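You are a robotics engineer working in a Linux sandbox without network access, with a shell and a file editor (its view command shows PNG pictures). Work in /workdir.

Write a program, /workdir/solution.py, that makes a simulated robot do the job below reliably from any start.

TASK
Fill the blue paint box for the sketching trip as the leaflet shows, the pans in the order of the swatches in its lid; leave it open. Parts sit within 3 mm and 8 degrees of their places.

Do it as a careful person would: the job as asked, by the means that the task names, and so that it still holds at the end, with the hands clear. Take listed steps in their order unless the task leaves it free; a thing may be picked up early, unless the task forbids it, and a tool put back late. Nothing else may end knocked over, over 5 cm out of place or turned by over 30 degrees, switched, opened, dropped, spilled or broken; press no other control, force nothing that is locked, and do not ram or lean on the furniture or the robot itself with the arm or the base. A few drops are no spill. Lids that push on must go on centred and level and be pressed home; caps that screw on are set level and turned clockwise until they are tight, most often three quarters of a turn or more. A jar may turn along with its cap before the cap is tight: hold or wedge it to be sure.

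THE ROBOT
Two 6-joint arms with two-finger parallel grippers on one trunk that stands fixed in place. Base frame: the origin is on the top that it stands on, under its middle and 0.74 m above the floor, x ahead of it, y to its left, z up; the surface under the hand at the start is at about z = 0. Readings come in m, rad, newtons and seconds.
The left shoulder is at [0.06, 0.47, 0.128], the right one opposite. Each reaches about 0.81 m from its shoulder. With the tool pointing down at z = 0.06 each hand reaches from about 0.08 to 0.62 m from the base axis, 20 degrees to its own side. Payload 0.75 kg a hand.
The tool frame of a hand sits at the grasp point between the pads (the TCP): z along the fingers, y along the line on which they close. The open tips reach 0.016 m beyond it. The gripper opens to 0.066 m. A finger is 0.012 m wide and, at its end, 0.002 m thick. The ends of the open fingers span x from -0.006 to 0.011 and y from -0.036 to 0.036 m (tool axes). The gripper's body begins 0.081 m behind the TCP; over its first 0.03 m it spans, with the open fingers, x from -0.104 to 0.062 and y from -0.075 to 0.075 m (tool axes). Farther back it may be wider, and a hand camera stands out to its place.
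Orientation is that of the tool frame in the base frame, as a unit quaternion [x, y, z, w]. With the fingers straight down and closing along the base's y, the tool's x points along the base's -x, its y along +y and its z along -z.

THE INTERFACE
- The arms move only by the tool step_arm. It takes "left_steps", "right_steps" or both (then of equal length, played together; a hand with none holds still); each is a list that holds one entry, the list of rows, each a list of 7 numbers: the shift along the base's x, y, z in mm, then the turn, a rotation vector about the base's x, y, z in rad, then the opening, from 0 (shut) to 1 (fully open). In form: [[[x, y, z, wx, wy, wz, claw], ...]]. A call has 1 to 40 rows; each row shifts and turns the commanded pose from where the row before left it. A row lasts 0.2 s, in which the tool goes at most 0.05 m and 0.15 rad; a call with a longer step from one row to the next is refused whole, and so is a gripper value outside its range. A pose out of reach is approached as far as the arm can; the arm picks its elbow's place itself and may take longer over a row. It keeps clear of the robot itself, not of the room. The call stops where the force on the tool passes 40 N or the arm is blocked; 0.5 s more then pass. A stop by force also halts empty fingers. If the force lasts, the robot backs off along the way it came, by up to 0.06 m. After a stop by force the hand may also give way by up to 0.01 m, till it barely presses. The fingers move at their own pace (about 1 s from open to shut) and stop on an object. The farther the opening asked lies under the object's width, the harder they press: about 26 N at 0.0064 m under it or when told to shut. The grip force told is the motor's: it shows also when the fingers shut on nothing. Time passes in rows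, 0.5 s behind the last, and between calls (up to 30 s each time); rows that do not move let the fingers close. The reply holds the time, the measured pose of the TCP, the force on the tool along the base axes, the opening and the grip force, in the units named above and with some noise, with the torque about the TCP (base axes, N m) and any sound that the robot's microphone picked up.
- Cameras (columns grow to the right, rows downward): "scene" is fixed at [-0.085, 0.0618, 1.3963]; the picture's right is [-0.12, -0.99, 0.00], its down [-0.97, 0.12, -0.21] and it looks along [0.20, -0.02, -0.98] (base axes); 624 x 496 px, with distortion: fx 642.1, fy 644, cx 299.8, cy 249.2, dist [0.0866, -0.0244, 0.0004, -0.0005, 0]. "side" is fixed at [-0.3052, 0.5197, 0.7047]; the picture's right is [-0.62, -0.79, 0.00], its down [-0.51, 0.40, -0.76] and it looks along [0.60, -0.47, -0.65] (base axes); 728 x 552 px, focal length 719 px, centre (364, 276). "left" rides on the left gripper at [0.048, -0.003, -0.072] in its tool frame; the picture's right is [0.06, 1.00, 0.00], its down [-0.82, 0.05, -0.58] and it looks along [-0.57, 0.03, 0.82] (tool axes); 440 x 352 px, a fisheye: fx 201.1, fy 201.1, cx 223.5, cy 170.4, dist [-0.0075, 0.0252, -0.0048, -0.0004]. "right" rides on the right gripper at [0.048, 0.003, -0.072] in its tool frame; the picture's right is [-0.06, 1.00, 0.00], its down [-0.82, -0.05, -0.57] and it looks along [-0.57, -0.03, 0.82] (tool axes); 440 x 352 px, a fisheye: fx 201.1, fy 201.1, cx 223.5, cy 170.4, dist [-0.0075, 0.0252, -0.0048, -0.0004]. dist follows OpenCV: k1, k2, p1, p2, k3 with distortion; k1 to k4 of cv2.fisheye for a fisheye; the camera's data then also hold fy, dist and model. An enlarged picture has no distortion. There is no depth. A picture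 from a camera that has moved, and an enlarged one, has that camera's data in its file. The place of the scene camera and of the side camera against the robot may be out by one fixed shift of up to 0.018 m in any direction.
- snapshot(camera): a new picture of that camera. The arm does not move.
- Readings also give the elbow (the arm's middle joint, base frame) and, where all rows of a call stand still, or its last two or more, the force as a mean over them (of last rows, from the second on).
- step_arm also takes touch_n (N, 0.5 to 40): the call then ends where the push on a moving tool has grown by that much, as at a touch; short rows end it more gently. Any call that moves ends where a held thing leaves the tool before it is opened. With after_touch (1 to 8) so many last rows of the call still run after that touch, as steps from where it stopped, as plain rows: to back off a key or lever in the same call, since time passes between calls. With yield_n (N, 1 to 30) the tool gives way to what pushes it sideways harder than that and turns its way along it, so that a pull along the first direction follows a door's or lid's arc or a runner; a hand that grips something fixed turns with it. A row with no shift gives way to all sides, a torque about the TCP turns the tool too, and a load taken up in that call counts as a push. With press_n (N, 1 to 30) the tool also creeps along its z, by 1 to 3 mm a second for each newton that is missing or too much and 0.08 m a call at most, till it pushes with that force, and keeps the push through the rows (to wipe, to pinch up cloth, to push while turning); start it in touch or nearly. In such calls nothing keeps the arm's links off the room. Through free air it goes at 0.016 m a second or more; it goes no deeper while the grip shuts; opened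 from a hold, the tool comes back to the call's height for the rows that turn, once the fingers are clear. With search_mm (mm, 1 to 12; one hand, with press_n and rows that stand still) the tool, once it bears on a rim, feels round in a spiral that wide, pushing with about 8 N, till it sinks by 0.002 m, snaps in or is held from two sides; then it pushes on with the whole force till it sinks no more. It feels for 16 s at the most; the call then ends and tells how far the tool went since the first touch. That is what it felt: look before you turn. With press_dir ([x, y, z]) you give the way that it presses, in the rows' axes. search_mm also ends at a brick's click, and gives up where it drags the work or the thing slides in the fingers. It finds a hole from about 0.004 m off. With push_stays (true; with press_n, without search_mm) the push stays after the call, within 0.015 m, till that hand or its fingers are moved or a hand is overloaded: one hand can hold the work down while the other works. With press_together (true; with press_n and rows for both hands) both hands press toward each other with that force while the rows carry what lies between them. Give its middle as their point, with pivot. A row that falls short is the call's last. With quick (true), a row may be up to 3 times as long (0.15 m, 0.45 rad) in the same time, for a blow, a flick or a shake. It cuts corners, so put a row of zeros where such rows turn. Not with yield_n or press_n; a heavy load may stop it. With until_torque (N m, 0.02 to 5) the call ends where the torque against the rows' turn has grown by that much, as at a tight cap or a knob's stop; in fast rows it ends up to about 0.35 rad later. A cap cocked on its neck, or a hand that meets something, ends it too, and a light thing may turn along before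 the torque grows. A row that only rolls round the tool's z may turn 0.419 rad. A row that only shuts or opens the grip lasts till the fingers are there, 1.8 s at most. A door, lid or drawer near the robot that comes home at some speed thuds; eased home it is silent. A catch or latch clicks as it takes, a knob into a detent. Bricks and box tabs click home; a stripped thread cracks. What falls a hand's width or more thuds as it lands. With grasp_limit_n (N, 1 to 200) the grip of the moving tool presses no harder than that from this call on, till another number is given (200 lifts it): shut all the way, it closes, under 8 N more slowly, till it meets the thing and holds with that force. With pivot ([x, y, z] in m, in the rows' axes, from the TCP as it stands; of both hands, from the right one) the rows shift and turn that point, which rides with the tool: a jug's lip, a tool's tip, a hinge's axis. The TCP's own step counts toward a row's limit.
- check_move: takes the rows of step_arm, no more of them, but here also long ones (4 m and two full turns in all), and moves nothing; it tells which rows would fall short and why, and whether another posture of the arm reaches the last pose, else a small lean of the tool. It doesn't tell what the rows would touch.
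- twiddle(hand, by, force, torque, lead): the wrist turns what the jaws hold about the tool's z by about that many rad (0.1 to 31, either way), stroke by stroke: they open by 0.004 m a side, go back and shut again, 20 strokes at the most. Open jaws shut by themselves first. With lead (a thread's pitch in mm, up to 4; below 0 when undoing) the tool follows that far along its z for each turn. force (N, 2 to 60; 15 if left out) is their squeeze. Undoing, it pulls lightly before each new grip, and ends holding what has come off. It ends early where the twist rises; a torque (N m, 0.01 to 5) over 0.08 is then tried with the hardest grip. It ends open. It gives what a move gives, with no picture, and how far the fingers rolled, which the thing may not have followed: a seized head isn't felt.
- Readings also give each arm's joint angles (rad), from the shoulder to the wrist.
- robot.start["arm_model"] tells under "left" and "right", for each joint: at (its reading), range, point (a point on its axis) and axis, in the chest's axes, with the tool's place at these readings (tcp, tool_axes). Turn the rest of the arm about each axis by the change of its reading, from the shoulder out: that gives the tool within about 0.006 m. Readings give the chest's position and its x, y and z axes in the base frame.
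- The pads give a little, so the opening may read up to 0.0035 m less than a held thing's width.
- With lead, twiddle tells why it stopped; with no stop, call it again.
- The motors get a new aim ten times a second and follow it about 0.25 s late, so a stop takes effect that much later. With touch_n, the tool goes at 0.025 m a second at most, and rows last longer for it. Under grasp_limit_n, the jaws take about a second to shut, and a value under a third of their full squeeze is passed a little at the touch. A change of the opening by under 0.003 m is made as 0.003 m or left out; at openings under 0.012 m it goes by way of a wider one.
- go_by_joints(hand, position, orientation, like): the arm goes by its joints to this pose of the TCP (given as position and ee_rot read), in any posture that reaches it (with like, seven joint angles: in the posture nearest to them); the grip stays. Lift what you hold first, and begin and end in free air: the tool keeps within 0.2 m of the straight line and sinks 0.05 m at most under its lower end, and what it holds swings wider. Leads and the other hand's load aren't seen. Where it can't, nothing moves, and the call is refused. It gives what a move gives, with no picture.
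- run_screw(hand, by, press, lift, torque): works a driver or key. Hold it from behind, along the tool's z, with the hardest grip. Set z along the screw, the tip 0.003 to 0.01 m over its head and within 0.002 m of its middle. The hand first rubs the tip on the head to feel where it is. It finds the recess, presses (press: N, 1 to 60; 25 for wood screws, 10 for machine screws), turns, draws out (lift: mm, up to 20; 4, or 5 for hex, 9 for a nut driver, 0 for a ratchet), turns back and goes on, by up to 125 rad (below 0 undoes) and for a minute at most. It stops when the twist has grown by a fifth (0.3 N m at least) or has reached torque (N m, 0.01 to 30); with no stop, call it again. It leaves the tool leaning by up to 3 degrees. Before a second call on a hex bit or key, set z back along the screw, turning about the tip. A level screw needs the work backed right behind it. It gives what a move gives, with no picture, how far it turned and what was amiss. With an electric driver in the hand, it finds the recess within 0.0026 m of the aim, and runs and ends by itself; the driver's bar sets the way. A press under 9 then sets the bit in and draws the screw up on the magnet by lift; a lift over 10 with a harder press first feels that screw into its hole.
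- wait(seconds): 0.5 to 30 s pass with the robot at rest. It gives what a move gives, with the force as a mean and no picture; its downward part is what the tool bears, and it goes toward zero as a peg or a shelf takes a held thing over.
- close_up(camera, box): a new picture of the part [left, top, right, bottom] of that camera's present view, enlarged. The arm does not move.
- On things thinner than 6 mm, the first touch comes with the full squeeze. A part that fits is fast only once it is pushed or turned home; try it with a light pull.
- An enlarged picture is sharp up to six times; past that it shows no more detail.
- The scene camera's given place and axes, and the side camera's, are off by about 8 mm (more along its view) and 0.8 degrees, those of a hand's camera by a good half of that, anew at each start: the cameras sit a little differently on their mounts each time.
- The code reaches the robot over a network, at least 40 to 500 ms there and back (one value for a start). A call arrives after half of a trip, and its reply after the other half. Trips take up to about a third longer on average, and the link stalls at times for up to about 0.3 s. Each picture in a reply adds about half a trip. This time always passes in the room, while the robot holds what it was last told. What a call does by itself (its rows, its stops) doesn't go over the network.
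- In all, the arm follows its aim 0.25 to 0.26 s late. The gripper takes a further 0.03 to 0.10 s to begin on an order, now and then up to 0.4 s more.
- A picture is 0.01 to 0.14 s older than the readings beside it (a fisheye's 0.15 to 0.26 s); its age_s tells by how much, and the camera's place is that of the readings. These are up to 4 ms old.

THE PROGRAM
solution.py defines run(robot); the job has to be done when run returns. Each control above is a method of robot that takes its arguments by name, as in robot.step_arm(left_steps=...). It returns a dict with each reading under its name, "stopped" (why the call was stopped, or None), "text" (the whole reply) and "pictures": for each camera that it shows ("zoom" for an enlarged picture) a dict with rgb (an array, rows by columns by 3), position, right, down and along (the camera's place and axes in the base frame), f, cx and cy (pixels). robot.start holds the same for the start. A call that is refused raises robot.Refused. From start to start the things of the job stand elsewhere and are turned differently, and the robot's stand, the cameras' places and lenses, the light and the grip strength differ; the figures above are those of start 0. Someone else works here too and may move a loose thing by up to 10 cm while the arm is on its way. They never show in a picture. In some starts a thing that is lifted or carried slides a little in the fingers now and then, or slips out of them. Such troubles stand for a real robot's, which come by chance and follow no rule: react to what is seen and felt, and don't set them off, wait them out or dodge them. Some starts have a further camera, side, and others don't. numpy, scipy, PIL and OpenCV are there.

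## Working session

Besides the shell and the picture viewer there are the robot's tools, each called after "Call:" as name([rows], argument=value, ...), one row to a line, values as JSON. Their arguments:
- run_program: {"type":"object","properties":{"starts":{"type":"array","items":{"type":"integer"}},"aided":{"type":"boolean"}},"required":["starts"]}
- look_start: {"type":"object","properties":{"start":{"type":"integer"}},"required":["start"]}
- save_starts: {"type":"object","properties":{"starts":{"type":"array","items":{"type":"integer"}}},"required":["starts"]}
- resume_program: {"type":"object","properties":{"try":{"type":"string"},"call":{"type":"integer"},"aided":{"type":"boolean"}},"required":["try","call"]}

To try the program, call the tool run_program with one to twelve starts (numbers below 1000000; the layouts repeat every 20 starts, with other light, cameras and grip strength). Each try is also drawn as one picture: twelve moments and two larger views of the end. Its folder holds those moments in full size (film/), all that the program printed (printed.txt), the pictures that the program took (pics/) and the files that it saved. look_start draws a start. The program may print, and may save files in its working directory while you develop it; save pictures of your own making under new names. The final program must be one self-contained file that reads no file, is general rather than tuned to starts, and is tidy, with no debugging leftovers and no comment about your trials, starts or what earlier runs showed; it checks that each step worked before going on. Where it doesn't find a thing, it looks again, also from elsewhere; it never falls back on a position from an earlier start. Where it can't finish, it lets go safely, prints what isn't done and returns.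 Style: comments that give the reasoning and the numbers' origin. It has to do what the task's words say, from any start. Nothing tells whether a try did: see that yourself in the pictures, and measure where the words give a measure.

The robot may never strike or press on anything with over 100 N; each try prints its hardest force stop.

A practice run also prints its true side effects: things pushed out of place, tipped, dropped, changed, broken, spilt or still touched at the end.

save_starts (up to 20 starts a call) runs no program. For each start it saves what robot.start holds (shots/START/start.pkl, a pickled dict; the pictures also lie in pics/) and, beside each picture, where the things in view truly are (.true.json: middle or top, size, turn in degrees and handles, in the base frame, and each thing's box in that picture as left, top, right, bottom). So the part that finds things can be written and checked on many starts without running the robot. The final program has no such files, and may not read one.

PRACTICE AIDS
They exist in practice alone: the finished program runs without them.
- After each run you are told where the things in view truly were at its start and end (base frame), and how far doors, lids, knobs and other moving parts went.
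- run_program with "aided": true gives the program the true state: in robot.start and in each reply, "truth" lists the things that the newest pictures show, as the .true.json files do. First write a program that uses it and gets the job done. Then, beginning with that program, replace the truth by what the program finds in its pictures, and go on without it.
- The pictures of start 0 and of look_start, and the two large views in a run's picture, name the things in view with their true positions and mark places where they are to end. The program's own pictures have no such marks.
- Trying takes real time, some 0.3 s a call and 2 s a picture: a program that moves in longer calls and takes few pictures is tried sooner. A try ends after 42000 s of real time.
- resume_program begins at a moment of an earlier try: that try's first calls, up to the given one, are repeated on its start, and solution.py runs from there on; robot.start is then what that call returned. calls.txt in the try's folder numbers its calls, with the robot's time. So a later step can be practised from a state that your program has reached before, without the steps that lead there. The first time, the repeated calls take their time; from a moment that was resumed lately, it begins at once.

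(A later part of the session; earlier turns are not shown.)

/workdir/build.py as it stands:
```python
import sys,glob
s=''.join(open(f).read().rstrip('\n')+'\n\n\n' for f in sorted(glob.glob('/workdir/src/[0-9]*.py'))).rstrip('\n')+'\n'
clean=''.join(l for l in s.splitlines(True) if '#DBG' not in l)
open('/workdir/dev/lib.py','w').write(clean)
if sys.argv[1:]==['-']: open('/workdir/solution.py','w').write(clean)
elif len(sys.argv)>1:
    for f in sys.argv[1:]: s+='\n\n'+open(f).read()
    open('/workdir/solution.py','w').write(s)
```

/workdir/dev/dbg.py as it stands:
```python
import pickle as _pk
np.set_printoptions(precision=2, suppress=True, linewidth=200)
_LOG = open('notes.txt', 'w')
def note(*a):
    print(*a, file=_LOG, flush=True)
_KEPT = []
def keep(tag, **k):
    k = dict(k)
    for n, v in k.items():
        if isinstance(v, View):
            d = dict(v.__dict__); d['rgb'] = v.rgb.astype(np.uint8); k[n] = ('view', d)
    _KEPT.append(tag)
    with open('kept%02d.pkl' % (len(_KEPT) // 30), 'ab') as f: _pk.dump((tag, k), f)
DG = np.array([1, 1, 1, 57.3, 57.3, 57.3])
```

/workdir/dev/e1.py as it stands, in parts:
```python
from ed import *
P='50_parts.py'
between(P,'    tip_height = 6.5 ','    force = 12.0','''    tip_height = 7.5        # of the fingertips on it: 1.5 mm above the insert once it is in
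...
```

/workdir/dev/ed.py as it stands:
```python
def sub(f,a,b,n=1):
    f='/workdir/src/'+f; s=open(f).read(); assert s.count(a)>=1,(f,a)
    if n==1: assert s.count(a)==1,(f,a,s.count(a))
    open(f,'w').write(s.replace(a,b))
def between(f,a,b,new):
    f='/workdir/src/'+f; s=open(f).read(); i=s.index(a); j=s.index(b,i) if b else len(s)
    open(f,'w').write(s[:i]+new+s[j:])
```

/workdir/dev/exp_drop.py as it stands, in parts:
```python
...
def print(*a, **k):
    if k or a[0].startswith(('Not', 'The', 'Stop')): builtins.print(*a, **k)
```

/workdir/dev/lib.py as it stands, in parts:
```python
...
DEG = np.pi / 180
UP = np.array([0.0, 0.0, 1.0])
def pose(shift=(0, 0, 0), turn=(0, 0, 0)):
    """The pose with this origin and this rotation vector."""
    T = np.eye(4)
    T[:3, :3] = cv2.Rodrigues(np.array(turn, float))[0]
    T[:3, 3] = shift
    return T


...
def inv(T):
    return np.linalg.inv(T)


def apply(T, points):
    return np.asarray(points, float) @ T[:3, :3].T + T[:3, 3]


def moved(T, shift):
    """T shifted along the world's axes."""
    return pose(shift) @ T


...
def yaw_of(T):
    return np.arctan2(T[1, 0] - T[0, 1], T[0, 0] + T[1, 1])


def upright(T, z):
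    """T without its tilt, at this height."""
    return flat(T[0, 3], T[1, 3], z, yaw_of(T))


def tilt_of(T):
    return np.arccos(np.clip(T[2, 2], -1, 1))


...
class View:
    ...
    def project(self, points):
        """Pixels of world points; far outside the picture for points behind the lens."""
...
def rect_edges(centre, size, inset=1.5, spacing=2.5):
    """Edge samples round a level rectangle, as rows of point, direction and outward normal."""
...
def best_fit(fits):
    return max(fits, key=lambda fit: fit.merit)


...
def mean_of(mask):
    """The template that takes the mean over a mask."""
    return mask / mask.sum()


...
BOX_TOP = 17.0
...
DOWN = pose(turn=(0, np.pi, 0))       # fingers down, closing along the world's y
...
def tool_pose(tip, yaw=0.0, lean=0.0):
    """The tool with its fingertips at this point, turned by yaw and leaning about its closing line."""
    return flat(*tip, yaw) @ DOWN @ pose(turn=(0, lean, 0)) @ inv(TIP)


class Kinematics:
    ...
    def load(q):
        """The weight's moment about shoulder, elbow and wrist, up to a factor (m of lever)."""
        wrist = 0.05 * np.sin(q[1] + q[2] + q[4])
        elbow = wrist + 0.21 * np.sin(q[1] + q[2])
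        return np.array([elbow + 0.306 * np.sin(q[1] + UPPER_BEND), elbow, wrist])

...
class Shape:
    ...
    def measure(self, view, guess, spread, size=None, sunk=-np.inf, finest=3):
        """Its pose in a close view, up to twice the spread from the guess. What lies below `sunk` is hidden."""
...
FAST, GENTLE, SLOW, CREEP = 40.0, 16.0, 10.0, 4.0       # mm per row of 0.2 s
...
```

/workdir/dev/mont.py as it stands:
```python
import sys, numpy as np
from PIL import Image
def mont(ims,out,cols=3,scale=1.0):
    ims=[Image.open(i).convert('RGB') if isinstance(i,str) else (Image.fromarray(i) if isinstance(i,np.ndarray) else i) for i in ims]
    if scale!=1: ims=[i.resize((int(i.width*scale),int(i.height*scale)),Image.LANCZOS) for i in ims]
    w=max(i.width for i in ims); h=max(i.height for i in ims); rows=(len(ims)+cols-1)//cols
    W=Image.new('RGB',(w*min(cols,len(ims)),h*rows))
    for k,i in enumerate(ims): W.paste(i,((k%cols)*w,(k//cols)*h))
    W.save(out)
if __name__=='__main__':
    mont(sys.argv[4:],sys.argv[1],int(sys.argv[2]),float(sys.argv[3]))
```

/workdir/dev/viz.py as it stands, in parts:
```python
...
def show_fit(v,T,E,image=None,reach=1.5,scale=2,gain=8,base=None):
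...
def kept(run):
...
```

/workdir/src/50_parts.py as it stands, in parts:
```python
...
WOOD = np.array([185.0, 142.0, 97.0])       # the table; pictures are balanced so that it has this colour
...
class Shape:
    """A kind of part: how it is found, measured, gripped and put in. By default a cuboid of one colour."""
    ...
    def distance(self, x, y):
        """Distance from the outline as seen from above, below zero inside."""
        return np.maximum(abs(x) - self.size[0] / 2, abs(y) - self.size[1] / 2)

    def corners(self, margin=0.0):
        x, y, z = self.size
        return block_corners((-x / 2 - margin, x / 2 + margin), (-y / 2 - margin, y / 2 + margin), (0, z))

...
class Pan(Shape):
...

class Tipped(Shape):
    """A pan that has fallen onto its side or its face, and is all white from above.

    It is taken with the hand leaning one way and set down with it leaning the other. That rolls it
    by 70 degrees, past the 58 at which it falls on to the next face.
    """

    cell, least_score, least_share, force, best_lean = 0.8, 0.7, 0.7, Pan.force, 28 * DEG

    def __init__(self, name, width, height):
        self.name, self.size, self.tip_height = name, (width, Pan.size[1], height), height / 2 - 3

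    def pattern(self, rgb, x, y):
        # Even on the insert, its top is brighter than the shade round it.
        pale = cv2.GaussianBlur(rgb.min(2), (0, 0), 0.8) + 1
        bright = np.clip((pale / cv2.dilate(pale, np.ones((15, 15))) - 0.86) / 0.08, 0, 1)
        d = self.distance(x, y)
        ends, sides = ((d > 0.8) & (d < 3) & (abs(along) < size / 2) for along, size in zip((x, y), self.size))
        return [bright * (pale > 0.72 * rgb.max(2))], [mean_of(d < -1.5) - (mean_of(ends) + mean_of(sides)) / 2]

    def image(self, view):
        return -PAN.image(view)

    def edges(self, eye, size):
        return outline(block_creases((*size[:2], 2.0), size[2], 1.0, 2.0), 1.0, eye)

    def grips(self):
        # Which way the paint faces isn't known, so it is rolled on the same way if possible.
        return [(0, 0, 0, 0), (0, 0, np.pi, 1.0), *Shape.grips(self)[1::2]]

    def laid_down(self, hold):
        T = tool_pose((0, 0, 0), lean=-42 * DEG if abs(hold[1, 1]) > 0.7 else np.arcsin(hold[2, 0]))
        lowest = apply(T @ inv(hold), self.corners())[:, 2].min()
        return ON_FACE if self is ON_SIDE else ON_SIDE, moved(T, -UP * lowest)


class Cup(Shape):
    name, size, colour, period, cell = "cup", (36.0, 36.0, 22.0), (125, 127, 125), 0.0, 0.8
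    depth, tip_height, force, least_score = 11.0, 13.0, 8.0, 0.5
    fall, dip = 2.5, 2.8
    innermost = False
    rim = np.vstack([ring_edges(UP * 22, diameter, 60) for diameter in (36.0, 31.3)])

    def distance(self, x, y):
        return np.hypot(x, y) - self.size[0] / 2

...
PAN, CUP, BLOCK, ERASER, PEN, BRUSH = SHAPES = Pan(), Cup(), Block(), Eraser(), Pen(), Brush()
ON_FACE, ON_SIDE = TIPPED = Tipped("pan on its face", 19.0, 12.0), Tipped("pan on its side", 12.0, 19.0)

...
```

View /workdir/dev/m.png

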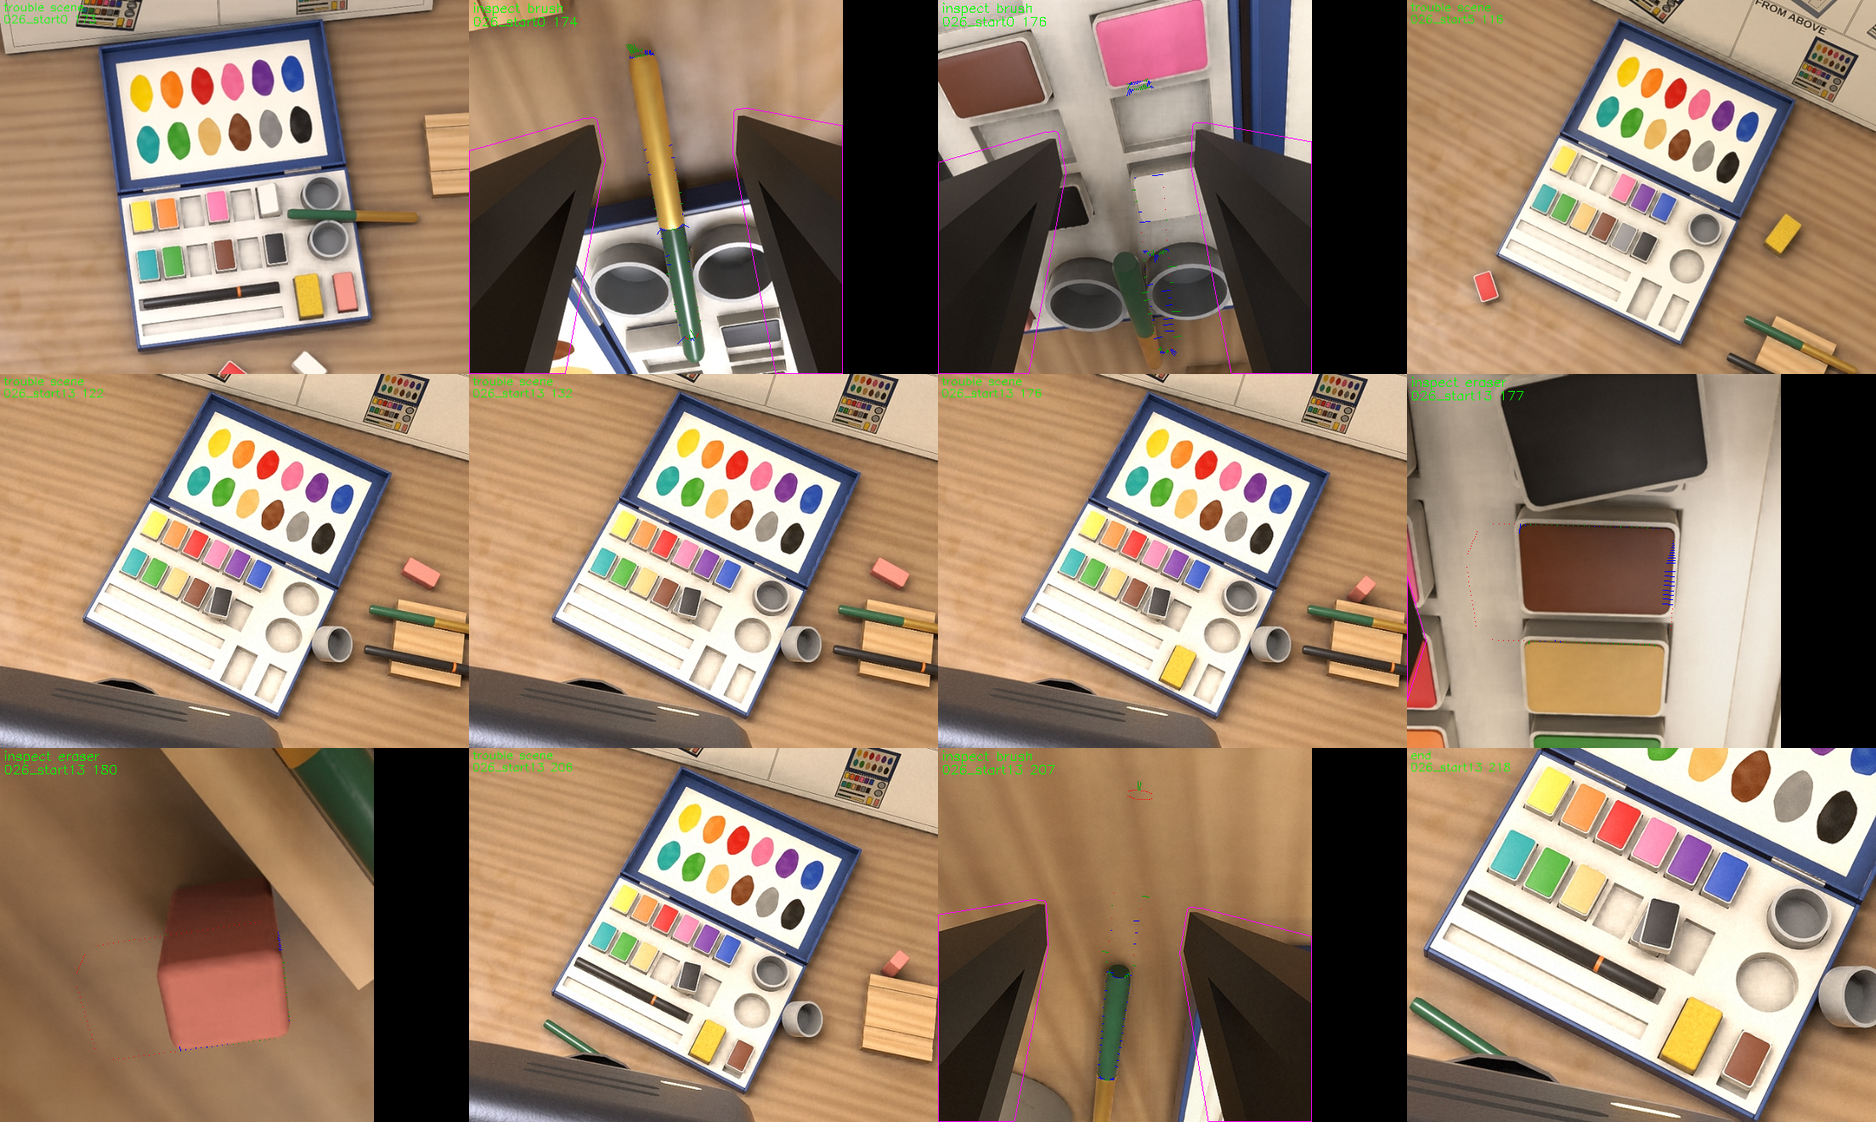

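```bash
cd /workdir
awk '/^water cup 1/{n++} n==2' runs/026_start5/notes.txt | grep "find cup\|find_box" | cut -c1-120 | head; cat src/20_views.py; cat src/10_geometry.py | sed -n 1,77p
```

```text
find_box 0.94 750 [244.52  28.57  16.99  -0.     0.    -1.58]
   find cup 0.75 [291.02 -62.83] 0 [128. 120. 107.]
   find cup 0.81 [ 91.6 -84.8] 0 [155. 150. 139.]
# ---------------------------------------------------------------------------
# Pictures, and fitting the edges of a known shape to them.
# ---------------------------------------------------------------------------

class View:
    """A picture together with its lens and the camera's pose in the world."""

    def __init__(self, picture, camera=None):
        self.rgb = np.asarray(picture["rgb"], np.float32)
        self.focal = np.array([picture["f"], picture.get("fy", picture["f"])])
        self.centre = np.array([picture["cx"], picture["cy"]])
        self.dist = picture.get("dist")
        self.fisheye = picture.get("model") == "fisheye"
        axes = np.array([picture[k] for k in ("right", "down", "along")], float).T
        self.told = pose(1000 * np.array(picture["position"]), Rotation.from_matrix(axes).as_rotvec())
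        self.camera = self.told if camera is None else camera
        self.hidden = np.zeros(self.rgb.shape[:2], np.uint8)

    def project(self, points):
        """Pixels of world points; far outside the picture for points behind the lens."""
        p = (np.asarray(points, float) - self.camera[:3, 3]) @ self.camera[:3, :3]
        xy, z = p[..., :2], p[..., 2:]
        k = self.dist
        if self.fisheye:
            r = norm(xy)[..., None] + 1e-9
            a = np.arctan2(r, z)
            xy = xy / r * a * (1 + a**2 * (k[0] + a**2 * (k[1] + a**2 * (k[2] + a**2 * k[3]))))
        else:
            xy = xy / np.maximum(z, 1.0)
            if k is not None:
                # The two tangential terms come to under a pixel and are left out.
                r2 = np.minimum(norm(xy)[..., None] ** 2, 1.0)
                xy = xy * (1 + r2 * (k[0] + r2 * (k[1] + r2 * k[4])))
        return np.where(z > 1.0, xy * self.focal + self.centre, -1e4)

    def sees(self, pixels):
        """Which pixels lie in the picture and are not known to be covered."""
        h, w = self.hidden.shape
        x, y = np.moveaxis(np.rint(pixels), -1, 0)
        inside = (x > 0) & (x < w - 1) & (y > 0) & (y < h - 1)
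        return inside & (self.hidden[np.clip(y, 0, h - 1).astype(int), np.clip(x, 0, w - 1).astype(int)] == 0)

    def hide(self, points, margin=3):
        """Mark what lies behind the convex body with these corners as covered."""
        pixels = self.project(points)
        if np.abs(pixels).max() < 9e3:
            hull = cv2.convexHull(np.rint(pixels).astype(np.int32))
            cv2.fillConvexPoly(self.hidden, hull, 1)
            cv2.polylines(self.hidden, [hull], True, 1, 2 * margin)

    def colours(self, points):
        """The colours at those of the world points that can be seen."""
        pixels = self.project(points)
        x, y = np.rint(pixels[self.sees(pixels)]).astype(int).T
        return self.rgb[y, x]

    def from_above(self, xs, ys, z):
        """The picture redrawn on the level plane z, at xs (columns) and ys (rows), and where it is seen."""
        x, y = np.meshgrid(xs, ys)
        pixels = self.project(np.stack([x, y, np.full(x.shape, z)], -1)).astype(np.float32)
        return cv2.remap(self.rgb, pixels, None, cv2.INTER_LINEAR), self.sees(pixels)


def rect_edges(centre, size, inset=1.5, spacing=2.5):
    """Edge samples round a level rectangle, as rows of point, direction and outward normal."""
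    rows = []
    for axis in (0, 1):
        along, across = np.eye(3)[axis], np.eye(3)[1 - axis]
        half = size[axis] / 2 - inset
        for side in (-1, 1):
            for s in np.linspace(-half, half, max(3, int(size[axis] / spacing))):
                rows.append([centre + s * along + side * size[1 - axis] / 2 * across, along, side * across])
    return np.array(rows)


def ring_edges(centre, diameter, count=40):
    """The same round a level circle."""
    a = np.arange(count) * 2 * np.pi / count
    out = np.c_[np.cos(a), np.sin(a), 0 * a]
    return np.stack([centre + out * diameter / 2, np.cross(UP, out), out], 1)


def block_creases(size, top, radius, inset):
    """Samples along the edges of a rounded cuboid's core: point, direction and the normals of both faces."""
    core, rows = np.array(size) / 2 - radius, []
    for axis in np.flatnonzero(core > inset):
        along, a, b = np.roll(np.eye(3), -axis, 0)
        for s in np.linspace(-1, 1, int(2 * core[axis])) * (core[axis] - inset):
            rows += [[UP * (top - size[2] / 2) + s * along + (i * a + j * b) * core, along, i * a, j * b]
                     for i in (-1, 1) for j in (-1, 1)]
    return np.array(rows)


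def outline(creases, radius, eye):
    """The edge samples of those creases, rounded with this radius, that bound the body as seen from eye."""
    point, along, a, b = np.moveaxis(creases, 1, 0)
    out = unit(np.cross(along, point - eye))
    out *= np.sign((out * (a + b)).sum(1))[:, None]
    return np.stack([point + radius * out, along, out], 1)[((out * a).sum(1) > 0) & ((out * b).sum(1) > 0)]


def shifted(edges, shift):
    return edges + np.outer((1, 0, 0), shift)


def inward(edges):
    """The same edges with their bright side inside."""
    return edges * np.array([1, 1, -1])[:, None]


def find_edges(view, image, T, edges, reach, innermost=False):
    """Look across each predicted edge for the nearest, or the innermost, clear rise of `image`.

    `image` is scaled so that a rise of 1 is a clear edge; in one with three channels,
    any change of colour counts as a rise. Gives the samples that found an edge, the
    pixels found, the directions across, the weights, and how many samples were in sight.
    """
    point = apply(T, edges[:, 0])
    pixel = view.project(point)
    along = unit(view.project(point + 0.3 * edges[:, 1] @ T[:3, :3].T) - pixel)
    across = along[:, ::-1] * (1, -1)
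    side = ((view.project(point + 0.3 * edges[:, 2] @ T[:3, :3].T) - pixel) * across).sum(1)
    across *= np.sign(side)[:, None]
    steps = np.arange(-reach - 1.5, reach + 1.51, 0.5)
    path = pixel[:, None] + across[:, None] * steps[:, None]
    profile = np.mean([cv2.remap(image, (path + d * along[:, None]).astype(np.float32), None, cv2.INTER_LINEAR)
                       for d in (-1.5, 0, 1.5)], 0)
    seen = view.sees(path)
    rise = profile[:, 4:] - profile[:, :-4]
    if rise.ndim == 3:
        rise = norm(rise)
    before, here, after = rise[:, :-2], rise[:, 1:-1], rise[:, 2:]
    steps = steps[3:-3]
    peak = (here >= before) & (here > after) & seen[:, :-6] & seen[:, 6:]
    # All clear edges count alike, so that the nearest one wins, not the strongest.
    strength = np.minimum(here, 1.0) * peak
    if innermost:
        strength *= np.cumsum(strength == 1, 1) - (strength == 1) == 0
        i, k = np.arange(len(edges)), np.argmax(strength, 1)
    else:
        i, k = np.arange(len(edges)), np.argmax(strength * np.exp(-(steps / reach) ** 2), 1)
    a, b, c = before[i, k], here[i, k], after[i, k]
    offset = steps[k] + 0.25 * (a - c) / np.minimum(a - 2 * b + c, -1e-9)
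    ok = strength[i, k] > 0.2
    found = pixel + across * offset[:, None]
    return edges[ok, 0], found[ok], across[ok], strength[i, k][ok], view.sees(pixel).sum()


class Fit:
    """A fitted pose, with the share and the number of the edge samples in sight that agree with it.

    Its merit ranks it among other fits: faint edges count less, and missing ones against it.
    """

    def __init__(self, T, share=0.0, count=0, merit=0.0):
        self.pose, self.share, self.count, self.merit = T, share, count, merit


def best_fit(fits):
    return max(fits, key=lambda fit: fit.merit)


def fit_edges(view, image, edges, start, prior, spread, reaches, innermost=False):
    """Move a pose from `start` till the shape's edges lie on those in the picture.

    edges: the samples, or a function that gives them for the camera's place in the shape's frame.
    prior, spread: the expected pose and its six standard deviations in its own axes.
    reaches: the search width in pixels for each round, from wide to narrow.
    """
    spread = np.asarray(spread, float)
    x = twist_of(inv(prior) @ start)
    nudges = np.diag([0.02] * 3 + [2e-4] * 3)

    def pose_at(v):
        return prior @ pose(v[:3], v[3:])

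    for reach in reaches:
        T = pose_at(x)
        samples = edges(apply(inv(T), view.camera[:3, 3])) if callable(edges) else edges
        points, found, across, weight, in_sight = find_edges(view, image, T, samples, reach, innermost)
        if len(weight) < 8:
            return Fit(start)

        def misses(v):
            return ((view.project(apply(pose_at(v), points)) - found) * across).sum(1)

        miss = misses(x)
        slope = np.stack([(misses(x + d) - miss) / d.sum() for d in nudges], 1)
        step = np.zeros(6)
        # Reweighted least squares with a shrinking tolerance. Neighbouring samples err
        # together, so each counts as no better than a third of the search width.
        for tolerance in np.array([1, 0.7, 0.5, 0.35, 0.35, 0.35]) * reach:
            w = weight / (1 + ((miss + slope @ step) / tolerance) ** 2) ** 2 / (reach / 3) ** 2
            step = -np.linalg.solve((slope.T * w) @ slope + np.diag(spread**-2), (slope.T * w) @ miss + x / spread**2)
        x = x + step
    agree = np.abs(misses(x)) < max(0.8, 0.3 * reaches[-1])
    share = agree.sum() / max(1, in_sight)
    return Fit(pose_at(x), share, agree.sum(), share * weight[agree].sum())


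def best_start(view, image, edges, poses):
    """Of many poses, the one at which the picture rises most across the edges, within 0.6 mm of them."""
    sides = [view.project([apply(T, edges[:, 0] + step * edges[:, 2]) for T in poses]) for step in (-0.6, 0.6)]
    inner, outer = (cv2.remap(image, pixels.astype(np.float32), None, cv2.INTER_LINEAR) for pixels in sides)
    rise = norm(outer - inner) if image.ndim == 3 else outer - inner
    return poses[np.argmax((np.clip(rise, 0, 2) * view.sees(np.array(sides)).all(0)).sum(1))]


def paleness(view):
    """The weakest colour channel: high on white, low on paint and in shade.

    A unit is 6 % of the brightest thing nearby, so light and exposure drop out.
    """
    pale = cv2.GaussianBlur(view.rgb, (0, 0), 0.7).min(2)
    return pale / cv2.GaussianBlur(cv2.dilate(pale, np.ones((41, 41))) + 20, (0, 0), 15) / 0.06


def colourfulness(view):
    """All three channels, with a change of 8 % as the unit."""
    return np.log(cv2.GaussianBlur(view.rgb, (0, 0), 1.2) + 20) / 0.08


def best_match(layers, templates, angles):
    """Slide and turn templates over feature layers; the best summed response and its angle per pixel."""
    size = templates[0].shape[0]
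    best = np.full(layers[0].shape, -np.inf, np.float32)
    best_angle = np.zeros(layers[0].shape, np.float32)
    for angle in angles:
        turn = cv2.getRotationMatrix2D(((size - 1) / 2,) * 2, -angle / DEG, 1)
        score = sum(cv2.filter2D(layer.astype(np.float32), -1, cv2.warpAffine(template, turn, (size, size)),
                                 borderType=cv2.BORDER_CONSTANT) for layer, template in zip(layers, templates))
        best_angle[score > best] = angle
        best = np.maximum(best, score)
    return best, best_angle


def mean_of(mask):
    """The template that takes the mean over a mask."""
    return mask / mask.sum()
"""Fill the paint box as the leaflet shows."""
import cv2
import numpy as np
from scipy.optimize import least_squares, linear_sum_assignment
from scipy.spatial.transform import Rotation

# ---------------------------------------------------------------------------
# Geometry. Lengths are in mm, angles in rad, poses are 4 x 4 matrices.
# ---------------------------------------------------------------------------

DEG = np.pi / 180
UP = np.array([0.0, 0.0, 1.0])


def pose(shift=(0, 0, 0), turn=(0, 0, 0)):
    """The pose with this origin and this rotation vector."""
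    T = np.eye(4)
    T[:3, :3] = cv2.Rodrigues(np.array(turn, float))[0]
    T[:3, 3] = shift
    return T


def flat(x, y, z, yaw):
    """The pose of a thing that stands upright."""
    return pose((x, y, z), (0, 0, yaw))


def inv(T):
    return np.linalg.inv(T)


def apply(T, points):
    return np.asarray(points, float) @ T[:3, :3].T + T[:3, 3]


def moved(T, shift):
    """T shifted along the world's axes."""
    return pose(shift) @ T


def turn_of(T):
    return Rotation.from_matrix(T[:3, :3]).as_rotvec()


def twist_of(T):
    """Shift and rotation vector of a pose as six numbers."""
    return np.r_[T[:3, 3], turn_of(T)]


def yaw_of(T):
    return np.arctan2(T[1, 0] - T[0, 1], T[0, 0] + T[1, 1])


def upright(T, z):
    """T without its tilt, at this height."""
    return flat(T[0, 3], T[1, 3], z, yaw_of(T))


def tilt_of(T):
    return np.arccos(np.clip(T[2, 2], -1, 1))


def wrap(angle, period=2 * np.pi):
    return (angle + period / 2) % period - period / 2


def norm(v):
    return np.linalg.norm(v, axis=-1)


def unit(v):
    return v / (norm(v)[..., None] + 1e-12)


def block_corners(x, y, z):
    """The eight corners of a cuboid, given by its three ranges."""
    return np.array([(a, b, c) for a in x for b in y for c in z], float)
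```

```bash
cd /workdir/dev; cp -r ../src src_026; cat ed.py; python3 - <<'EOF'
from ed import *
between('50_parts.py','class Tipped(Shape):','class Cup(Shape):','''class Tipped(Shape):
    """A pan that has fallen over, and is all white from above: on its face, or with its paint toward x or -x.

    It is taken with the hand leaning one way and set down with it leaning the other. That rolls it
    by 70 degrees, past the 58 at which it falls on to the next face.
    """

    cell, least_score, force, best_lean = 0.8, 0.7, Pan.force, 28 * DEG
    name = "tipped pan"

    def __init__(self, paint_side):
        self.paint_side = paint_side
        self.size = Pan.size[::-1] if paint_side else Pan.size
        self.tip_height = self.size[2] / 2 - 3

    def pattern(self, rgb, x, y):
        # Even on the insert, its top is brighter than the shade round it.
        pale = cv2.GaussianBlur(rgb.min(2), (0, 0), 0.8) + 1
        bright = np.clip((pale / cv2.dilate(pale, np.ones((15, 15))) - 0.86) / 0.08, 0, 1)
        white = (pale > 0.72 * rgb.max(2)) & (pale > 1.3 * WOOD.min())
        d = self.distance(x, y)
        ends, sides = ((d > 0.8) & (d < 3) & (abs(along) < size / 2) for along, size in zip((x, y), self.size))
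        return [bright * white], [mean_of(d < -1.5) - (mean_of(ends) + mean_of(sides)) / 2]

    def image(self, view):
        return -PAN.image(view)

    def edges(self, eye, size):
        # Its lowest 3 mm taper to a foot of the paint's size, which also tells its two sides apart.
        if not self.paint_side:
            return rect_edges(UP * 12, (17.25, 28.05), 2.5, 1.2)
        x, y = np.diag((self.paint_side, 1.0, 0))[:2]
        sides = [[edge + s * y, y, np.sign(edge @ x) * x]
                 for edge in (5.4 * x + 19 * UP, -6 * x + 18.1 * UP) for s in np.linspace(-11, 11, 12)]
        ends = [[s * x + end * min(15, 15.9 + 0.3 * s) * y + 16.8 * UP, x, end * y]
                for end in (-1, 1) for s in np.linspace(-5.6, 5, 20)]
        return np.array(sides + ends)

    def rolls(self, yaw):
        """Whether rolling it with a hand of this yaw brings its paint nearer to the top."""
        return abs(np.cos(yaw)) > 0.7 and np.cos(yaw) * self.paint_side >= 0

    def grips(self):
        return [(x, y, yaw, drawback + (not self.rolls(yaw))) for x, y, yaw, drawback in Shape.grips(self)]

    def laid_down(self, hold):
        if not self.rolls(yaw_of(hold @ inv(DOWN))):
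            return self, hold
        T = tool_pose((0, 0, 0), lean=-42 * DEG)
        lowest = apply(T @ inv(hold), self.corners())[:, 2].min()
        return PAN if self.paint_side else TIPPED[1], moved(T, -UP * lowest)


''')
sub('50_parts.py','''ON_FACE, ON_SIDE = TIPPED = Tipped("pan on its face", 19.0, 12.0), Tipped("pan on its side", 12.0, 19.0)''','TIPPED = Tipped(0), Tipped(1), Tipped(-1)')
EOF
grep -n "class Cup" -B3 ../src/50_parts.py; grep -n "def tool_pose" -A8 ../src/*.py; cd ..; python3 build.py dev/dbg.py; cat dev/viz.py | head -40
```

```text
def sub(f,a,b,n=1):
    f='/workdir/src/'+f; s=open(f).read(); assert s.count(a)>=1,(f,a)
    if n==1: assert s.count(a)==1,(f,a,s.count(a))
    open(f,'w').write(s.replace(a,b))
def between(f,a,b,new):
    f='/workdir/src/'+f; s=open(f).read(); i=s.index(a); j=s.index(b,i) if b else len(s)
    open(f,'w').write(s[:i]+new+s[j:])
233-        return PAN if self.paint_side else TIPPED[1], moved(T, -UP * lowest)
234-
235-
236:class Cup(Shape):
../src/40_kinematics.py:22:def tool_pose(tip, yaw=0.0, lean=0.0):
../src/40_kinematics.py-23-    """The tool with its fingertips at this point, turned by yaw and leaning about its closing line."""
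../src/40_kinematics.py-24-    return flat(*tip, yaw) @ DOWN @ pose(turn=(0, lean, 0)) @ inv(TIP)
../src/40_kinematics.py-25-
../src/40_kinematics.py-26-
../src/40_kinematics.py-27-class Kinematics:
../src/40_kinematics.py-28-    """One arm: the ideal chain that the readings follow, and the errors that the real one has.
../src/40_kinematics.py-29-
../src/40_kinematics.py-30-    The errors are six joint offsets, three sags (shoulder, elbow and wrist give way with
from lib import *
from mont import mont
def show_fit(v,T,E,image=None,reach=1.5,scale=2,gain=8,base=None):
    image=paleness(v) if image is None else image
    if callable(E): E=E(apply(inv(T),v.camera[:3,3]))
    im=cv2.resize(np.clip(v.rgb,0,255).astype(np.uint8),None,fx=scale,fy=scale,interpolation=cv2.INTER_CUBIC) if base is None else base
    if base is None:
        hm=cv2.resize(v.hidden,None,fx=scale,fy=scale,interpolation=cv2.INTER_NEAREST); c,_=cv2.findContours(hm,cv2.RETR_LIST,cv2.CHAIN_APPROX_SIMPLE); cv2.drawContours(im,c,-1,(255,0,255),1)
    P,F,A,W,n=find_edges(v,image,T,E,reach); px=v.project(apply(T,P)); m=((F-px)*A).sum(1)
    sc=lambda p:tuple(np.rint((p+.5)*scale-.5).astype(int).tolist())
    for p in v.project(apply(T,E[:,0])):
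        if abs(p).max()<2000: cv2.circle(im,sc(p),0,(255,0,0),-1)
    for p,a,r in zip(px,A,m): cv2.line(im,sc(p),sc(p+a*r*gain),(0,160,0) if r>0 else (0,0,255),1)
    return im
import pickle
def kept(run):
    import glob
    out=[]
    for name in sorted(glob.glob(f'/workdir/runs/{run}/kept*.pkl')):
      with open(name,'rb') as f:
        while True:
            try: tag,k=pickle.load(f)
            except EOFError: break
            for n,v in k.items():
                if isinstance(v,tuple) and len(v)==2 and isinstance(v[0],str) and v[0]=='view':
                    o=View.__new__(View); o.__dict__.update(v[1]); o.rgb=o.rgb.astype(np.float32); k[n]=o
            k['tag']=tag; out.append(k)
    return out
```

```bash
cd /workdir/dev; cat > t69.py <<'EOF'
from viz import *
import sys,os
if not os.path.exists('t69.pkl'):
    L=[]
    for r in (0,5,13,16):
        L+=[(r,i,k) for i,k in enumerate(kept(f'026_start{r}')) if k['tag']=='inspect' and k['name'].startswith('pan on')]
    pickle.dump(L,open('t69.pkl','wb'))
L=pickle.load(open('t69.pkl','rb')); print(len(L))
ims=[]
for r,i,k in L[int(sys.argv[1])::int(sys.argv[2])]:
    v,T=k['view'],k['T']; on=T[2,3]>6
    heights,tilt=(BOX_TOP+np.array([-13,-6,0,7]),.15) if on else ([0.],.01)
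    fits={lie:best_fit(lie.measure(v,upright(T,z),[4,4,3 if lie is PAN else 1,tilt,tilt,.1]) for z in heights) for lie in (PAN,*TIPPED)}
    sh=max(fits,key=lambda l:fits[l].merit); f=fits[sh]
    im=show_fit(v,f.pose,lambda e:sh.edges(e,sh.size),sh.image(v),4,1,3)
    for j,t in enumerate([f"{r}:{i} {getattr(sh,'paint_side','PAN')} z{f.pose[2,3]:.1f} t{tilt_of(f.pose)/DEG:.0f}",' '.join(f"{x.share:.2f}" for x in fits.values()),' '.join(f"{x.merit:.0f}" for x in fits.values())]):
        cv2.putText(im,t,(4,28+30*j),0,.95,(0,255,0),2)
    ims.append(im)
mont(ims,'m.png',8,.5)
EOF
time python3 t69.py 0 3
```

```text
72
real	0m16.571s
user	0m15.098s
sys	0m1.572s
```

View /workdir/dev/m.png

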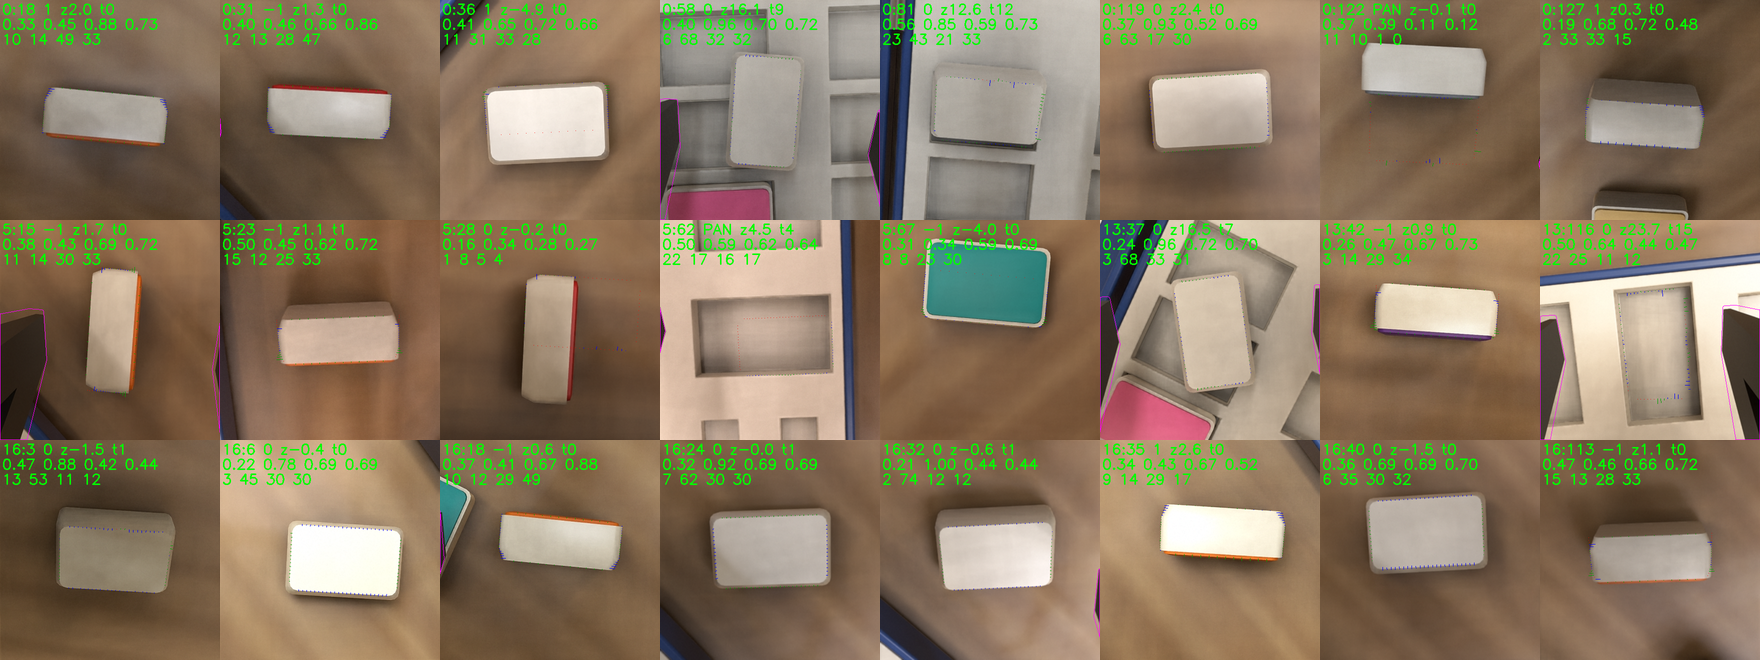

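```bash
cd /workdir/dev; cat > t70.py <<'EOF'
from viz import *
L={(r,i):k for r,i,k in pickle.load(open('t69.pkl','rb'))}
ims=[]
for key,sh,z in (((0,31),TIPPED[2],17.5),((16,18),TIPPED[2],17.5),((13,42),TIPPED[1],17.5),((16,24),TIPPED[0],12),((16,32),TIPPED[0],12),((0,119),TIPPED[0],12)):
    k=L[key]; v=k['view']; f=sh.measure(v,upright(k['T'],.8),[4,4,.1,.01,.01,.1])
    x,y=np.meshgrid(np.arange(-11,11,.04),np.arange(-17,17,.04))
    im=cv2.remap(v.rgb,v.project(apply(f.pose,np.stack([x,y,0*x+z],-1))).astype(np.float32),None,cv2.INTER_CUBIC).clip(0,255).astype(np.uint8)
    for a in range(0,im.shape[1],25):
        for b in range(0,im.shape[0],25): cv2.circle(im,(a,b),2 if (a-275)%125==0 and (b-425)%125==0 else 1,(0,0,255),-1)
    ims.append(im)
mont(ims,'m.png',6,.6)
EOF
python3 t70.py
```

```text
(no output)
```

View /workdir/dev/m.png

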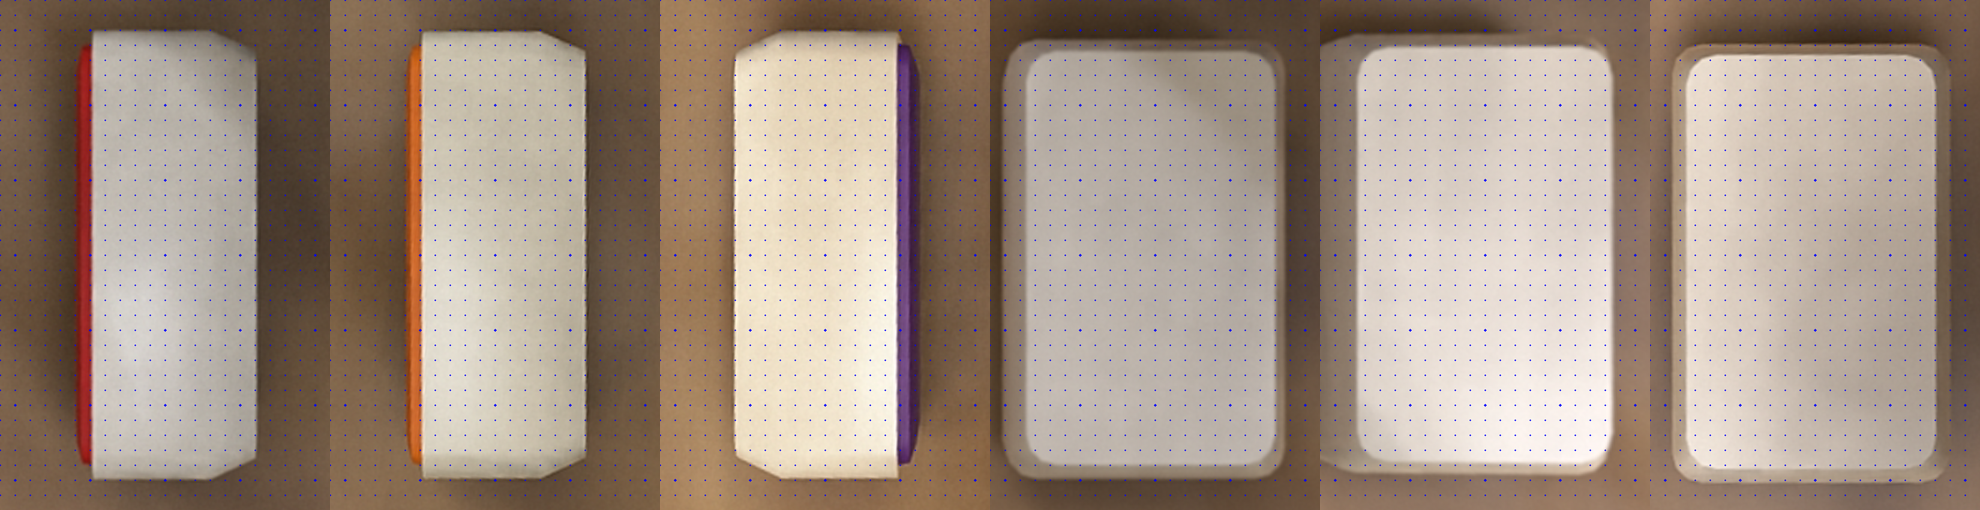

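```bash
cd /workdir/dev; python3 - <<'EOF'
from ed import *
sub('50_parts.py',"taper to a foot of the paint's size, which","taper by 1.2 mm all round, which")
sub('50_parts.py',"rect_edges(UP * 12, (17.25, 28.05), 2.5, 1.2)","rect_edges(UP * 12, (16.6, 27.6), 2.5, 1.2)")
sub('50_parts.py',"(5.4 * x + 19 * UP, -6 * x + 18.1 * UP) for s in np.linspace(-11, 11, 12)","(5 * x + 19 * UP, -6 * x + 17.8 * UP) for s in np.linspace(-11, 11, 20)")
sub('50_parts.py',"min(15, 15.9 + 0.3 * s)","min(15, 16.2 + 0.42 * s)")
sub('50_parts.py',"np.linspace(-5.6, 5, 20)","np.linspace(-5.6, 4.6, 16)")
EOF
cd ..; python3 build.py dev/dbg.py; cd dev; python3 t69.py 0 3; cp m.png m2.png; python3 t69.py 1 3; python3 -c "
import cv2,numpy as np
cv2.imwrite('m.png',np.vstack([cv2.imread('m2.png'),cv2.imread('m.png')]))"
```

```text
72
72
```

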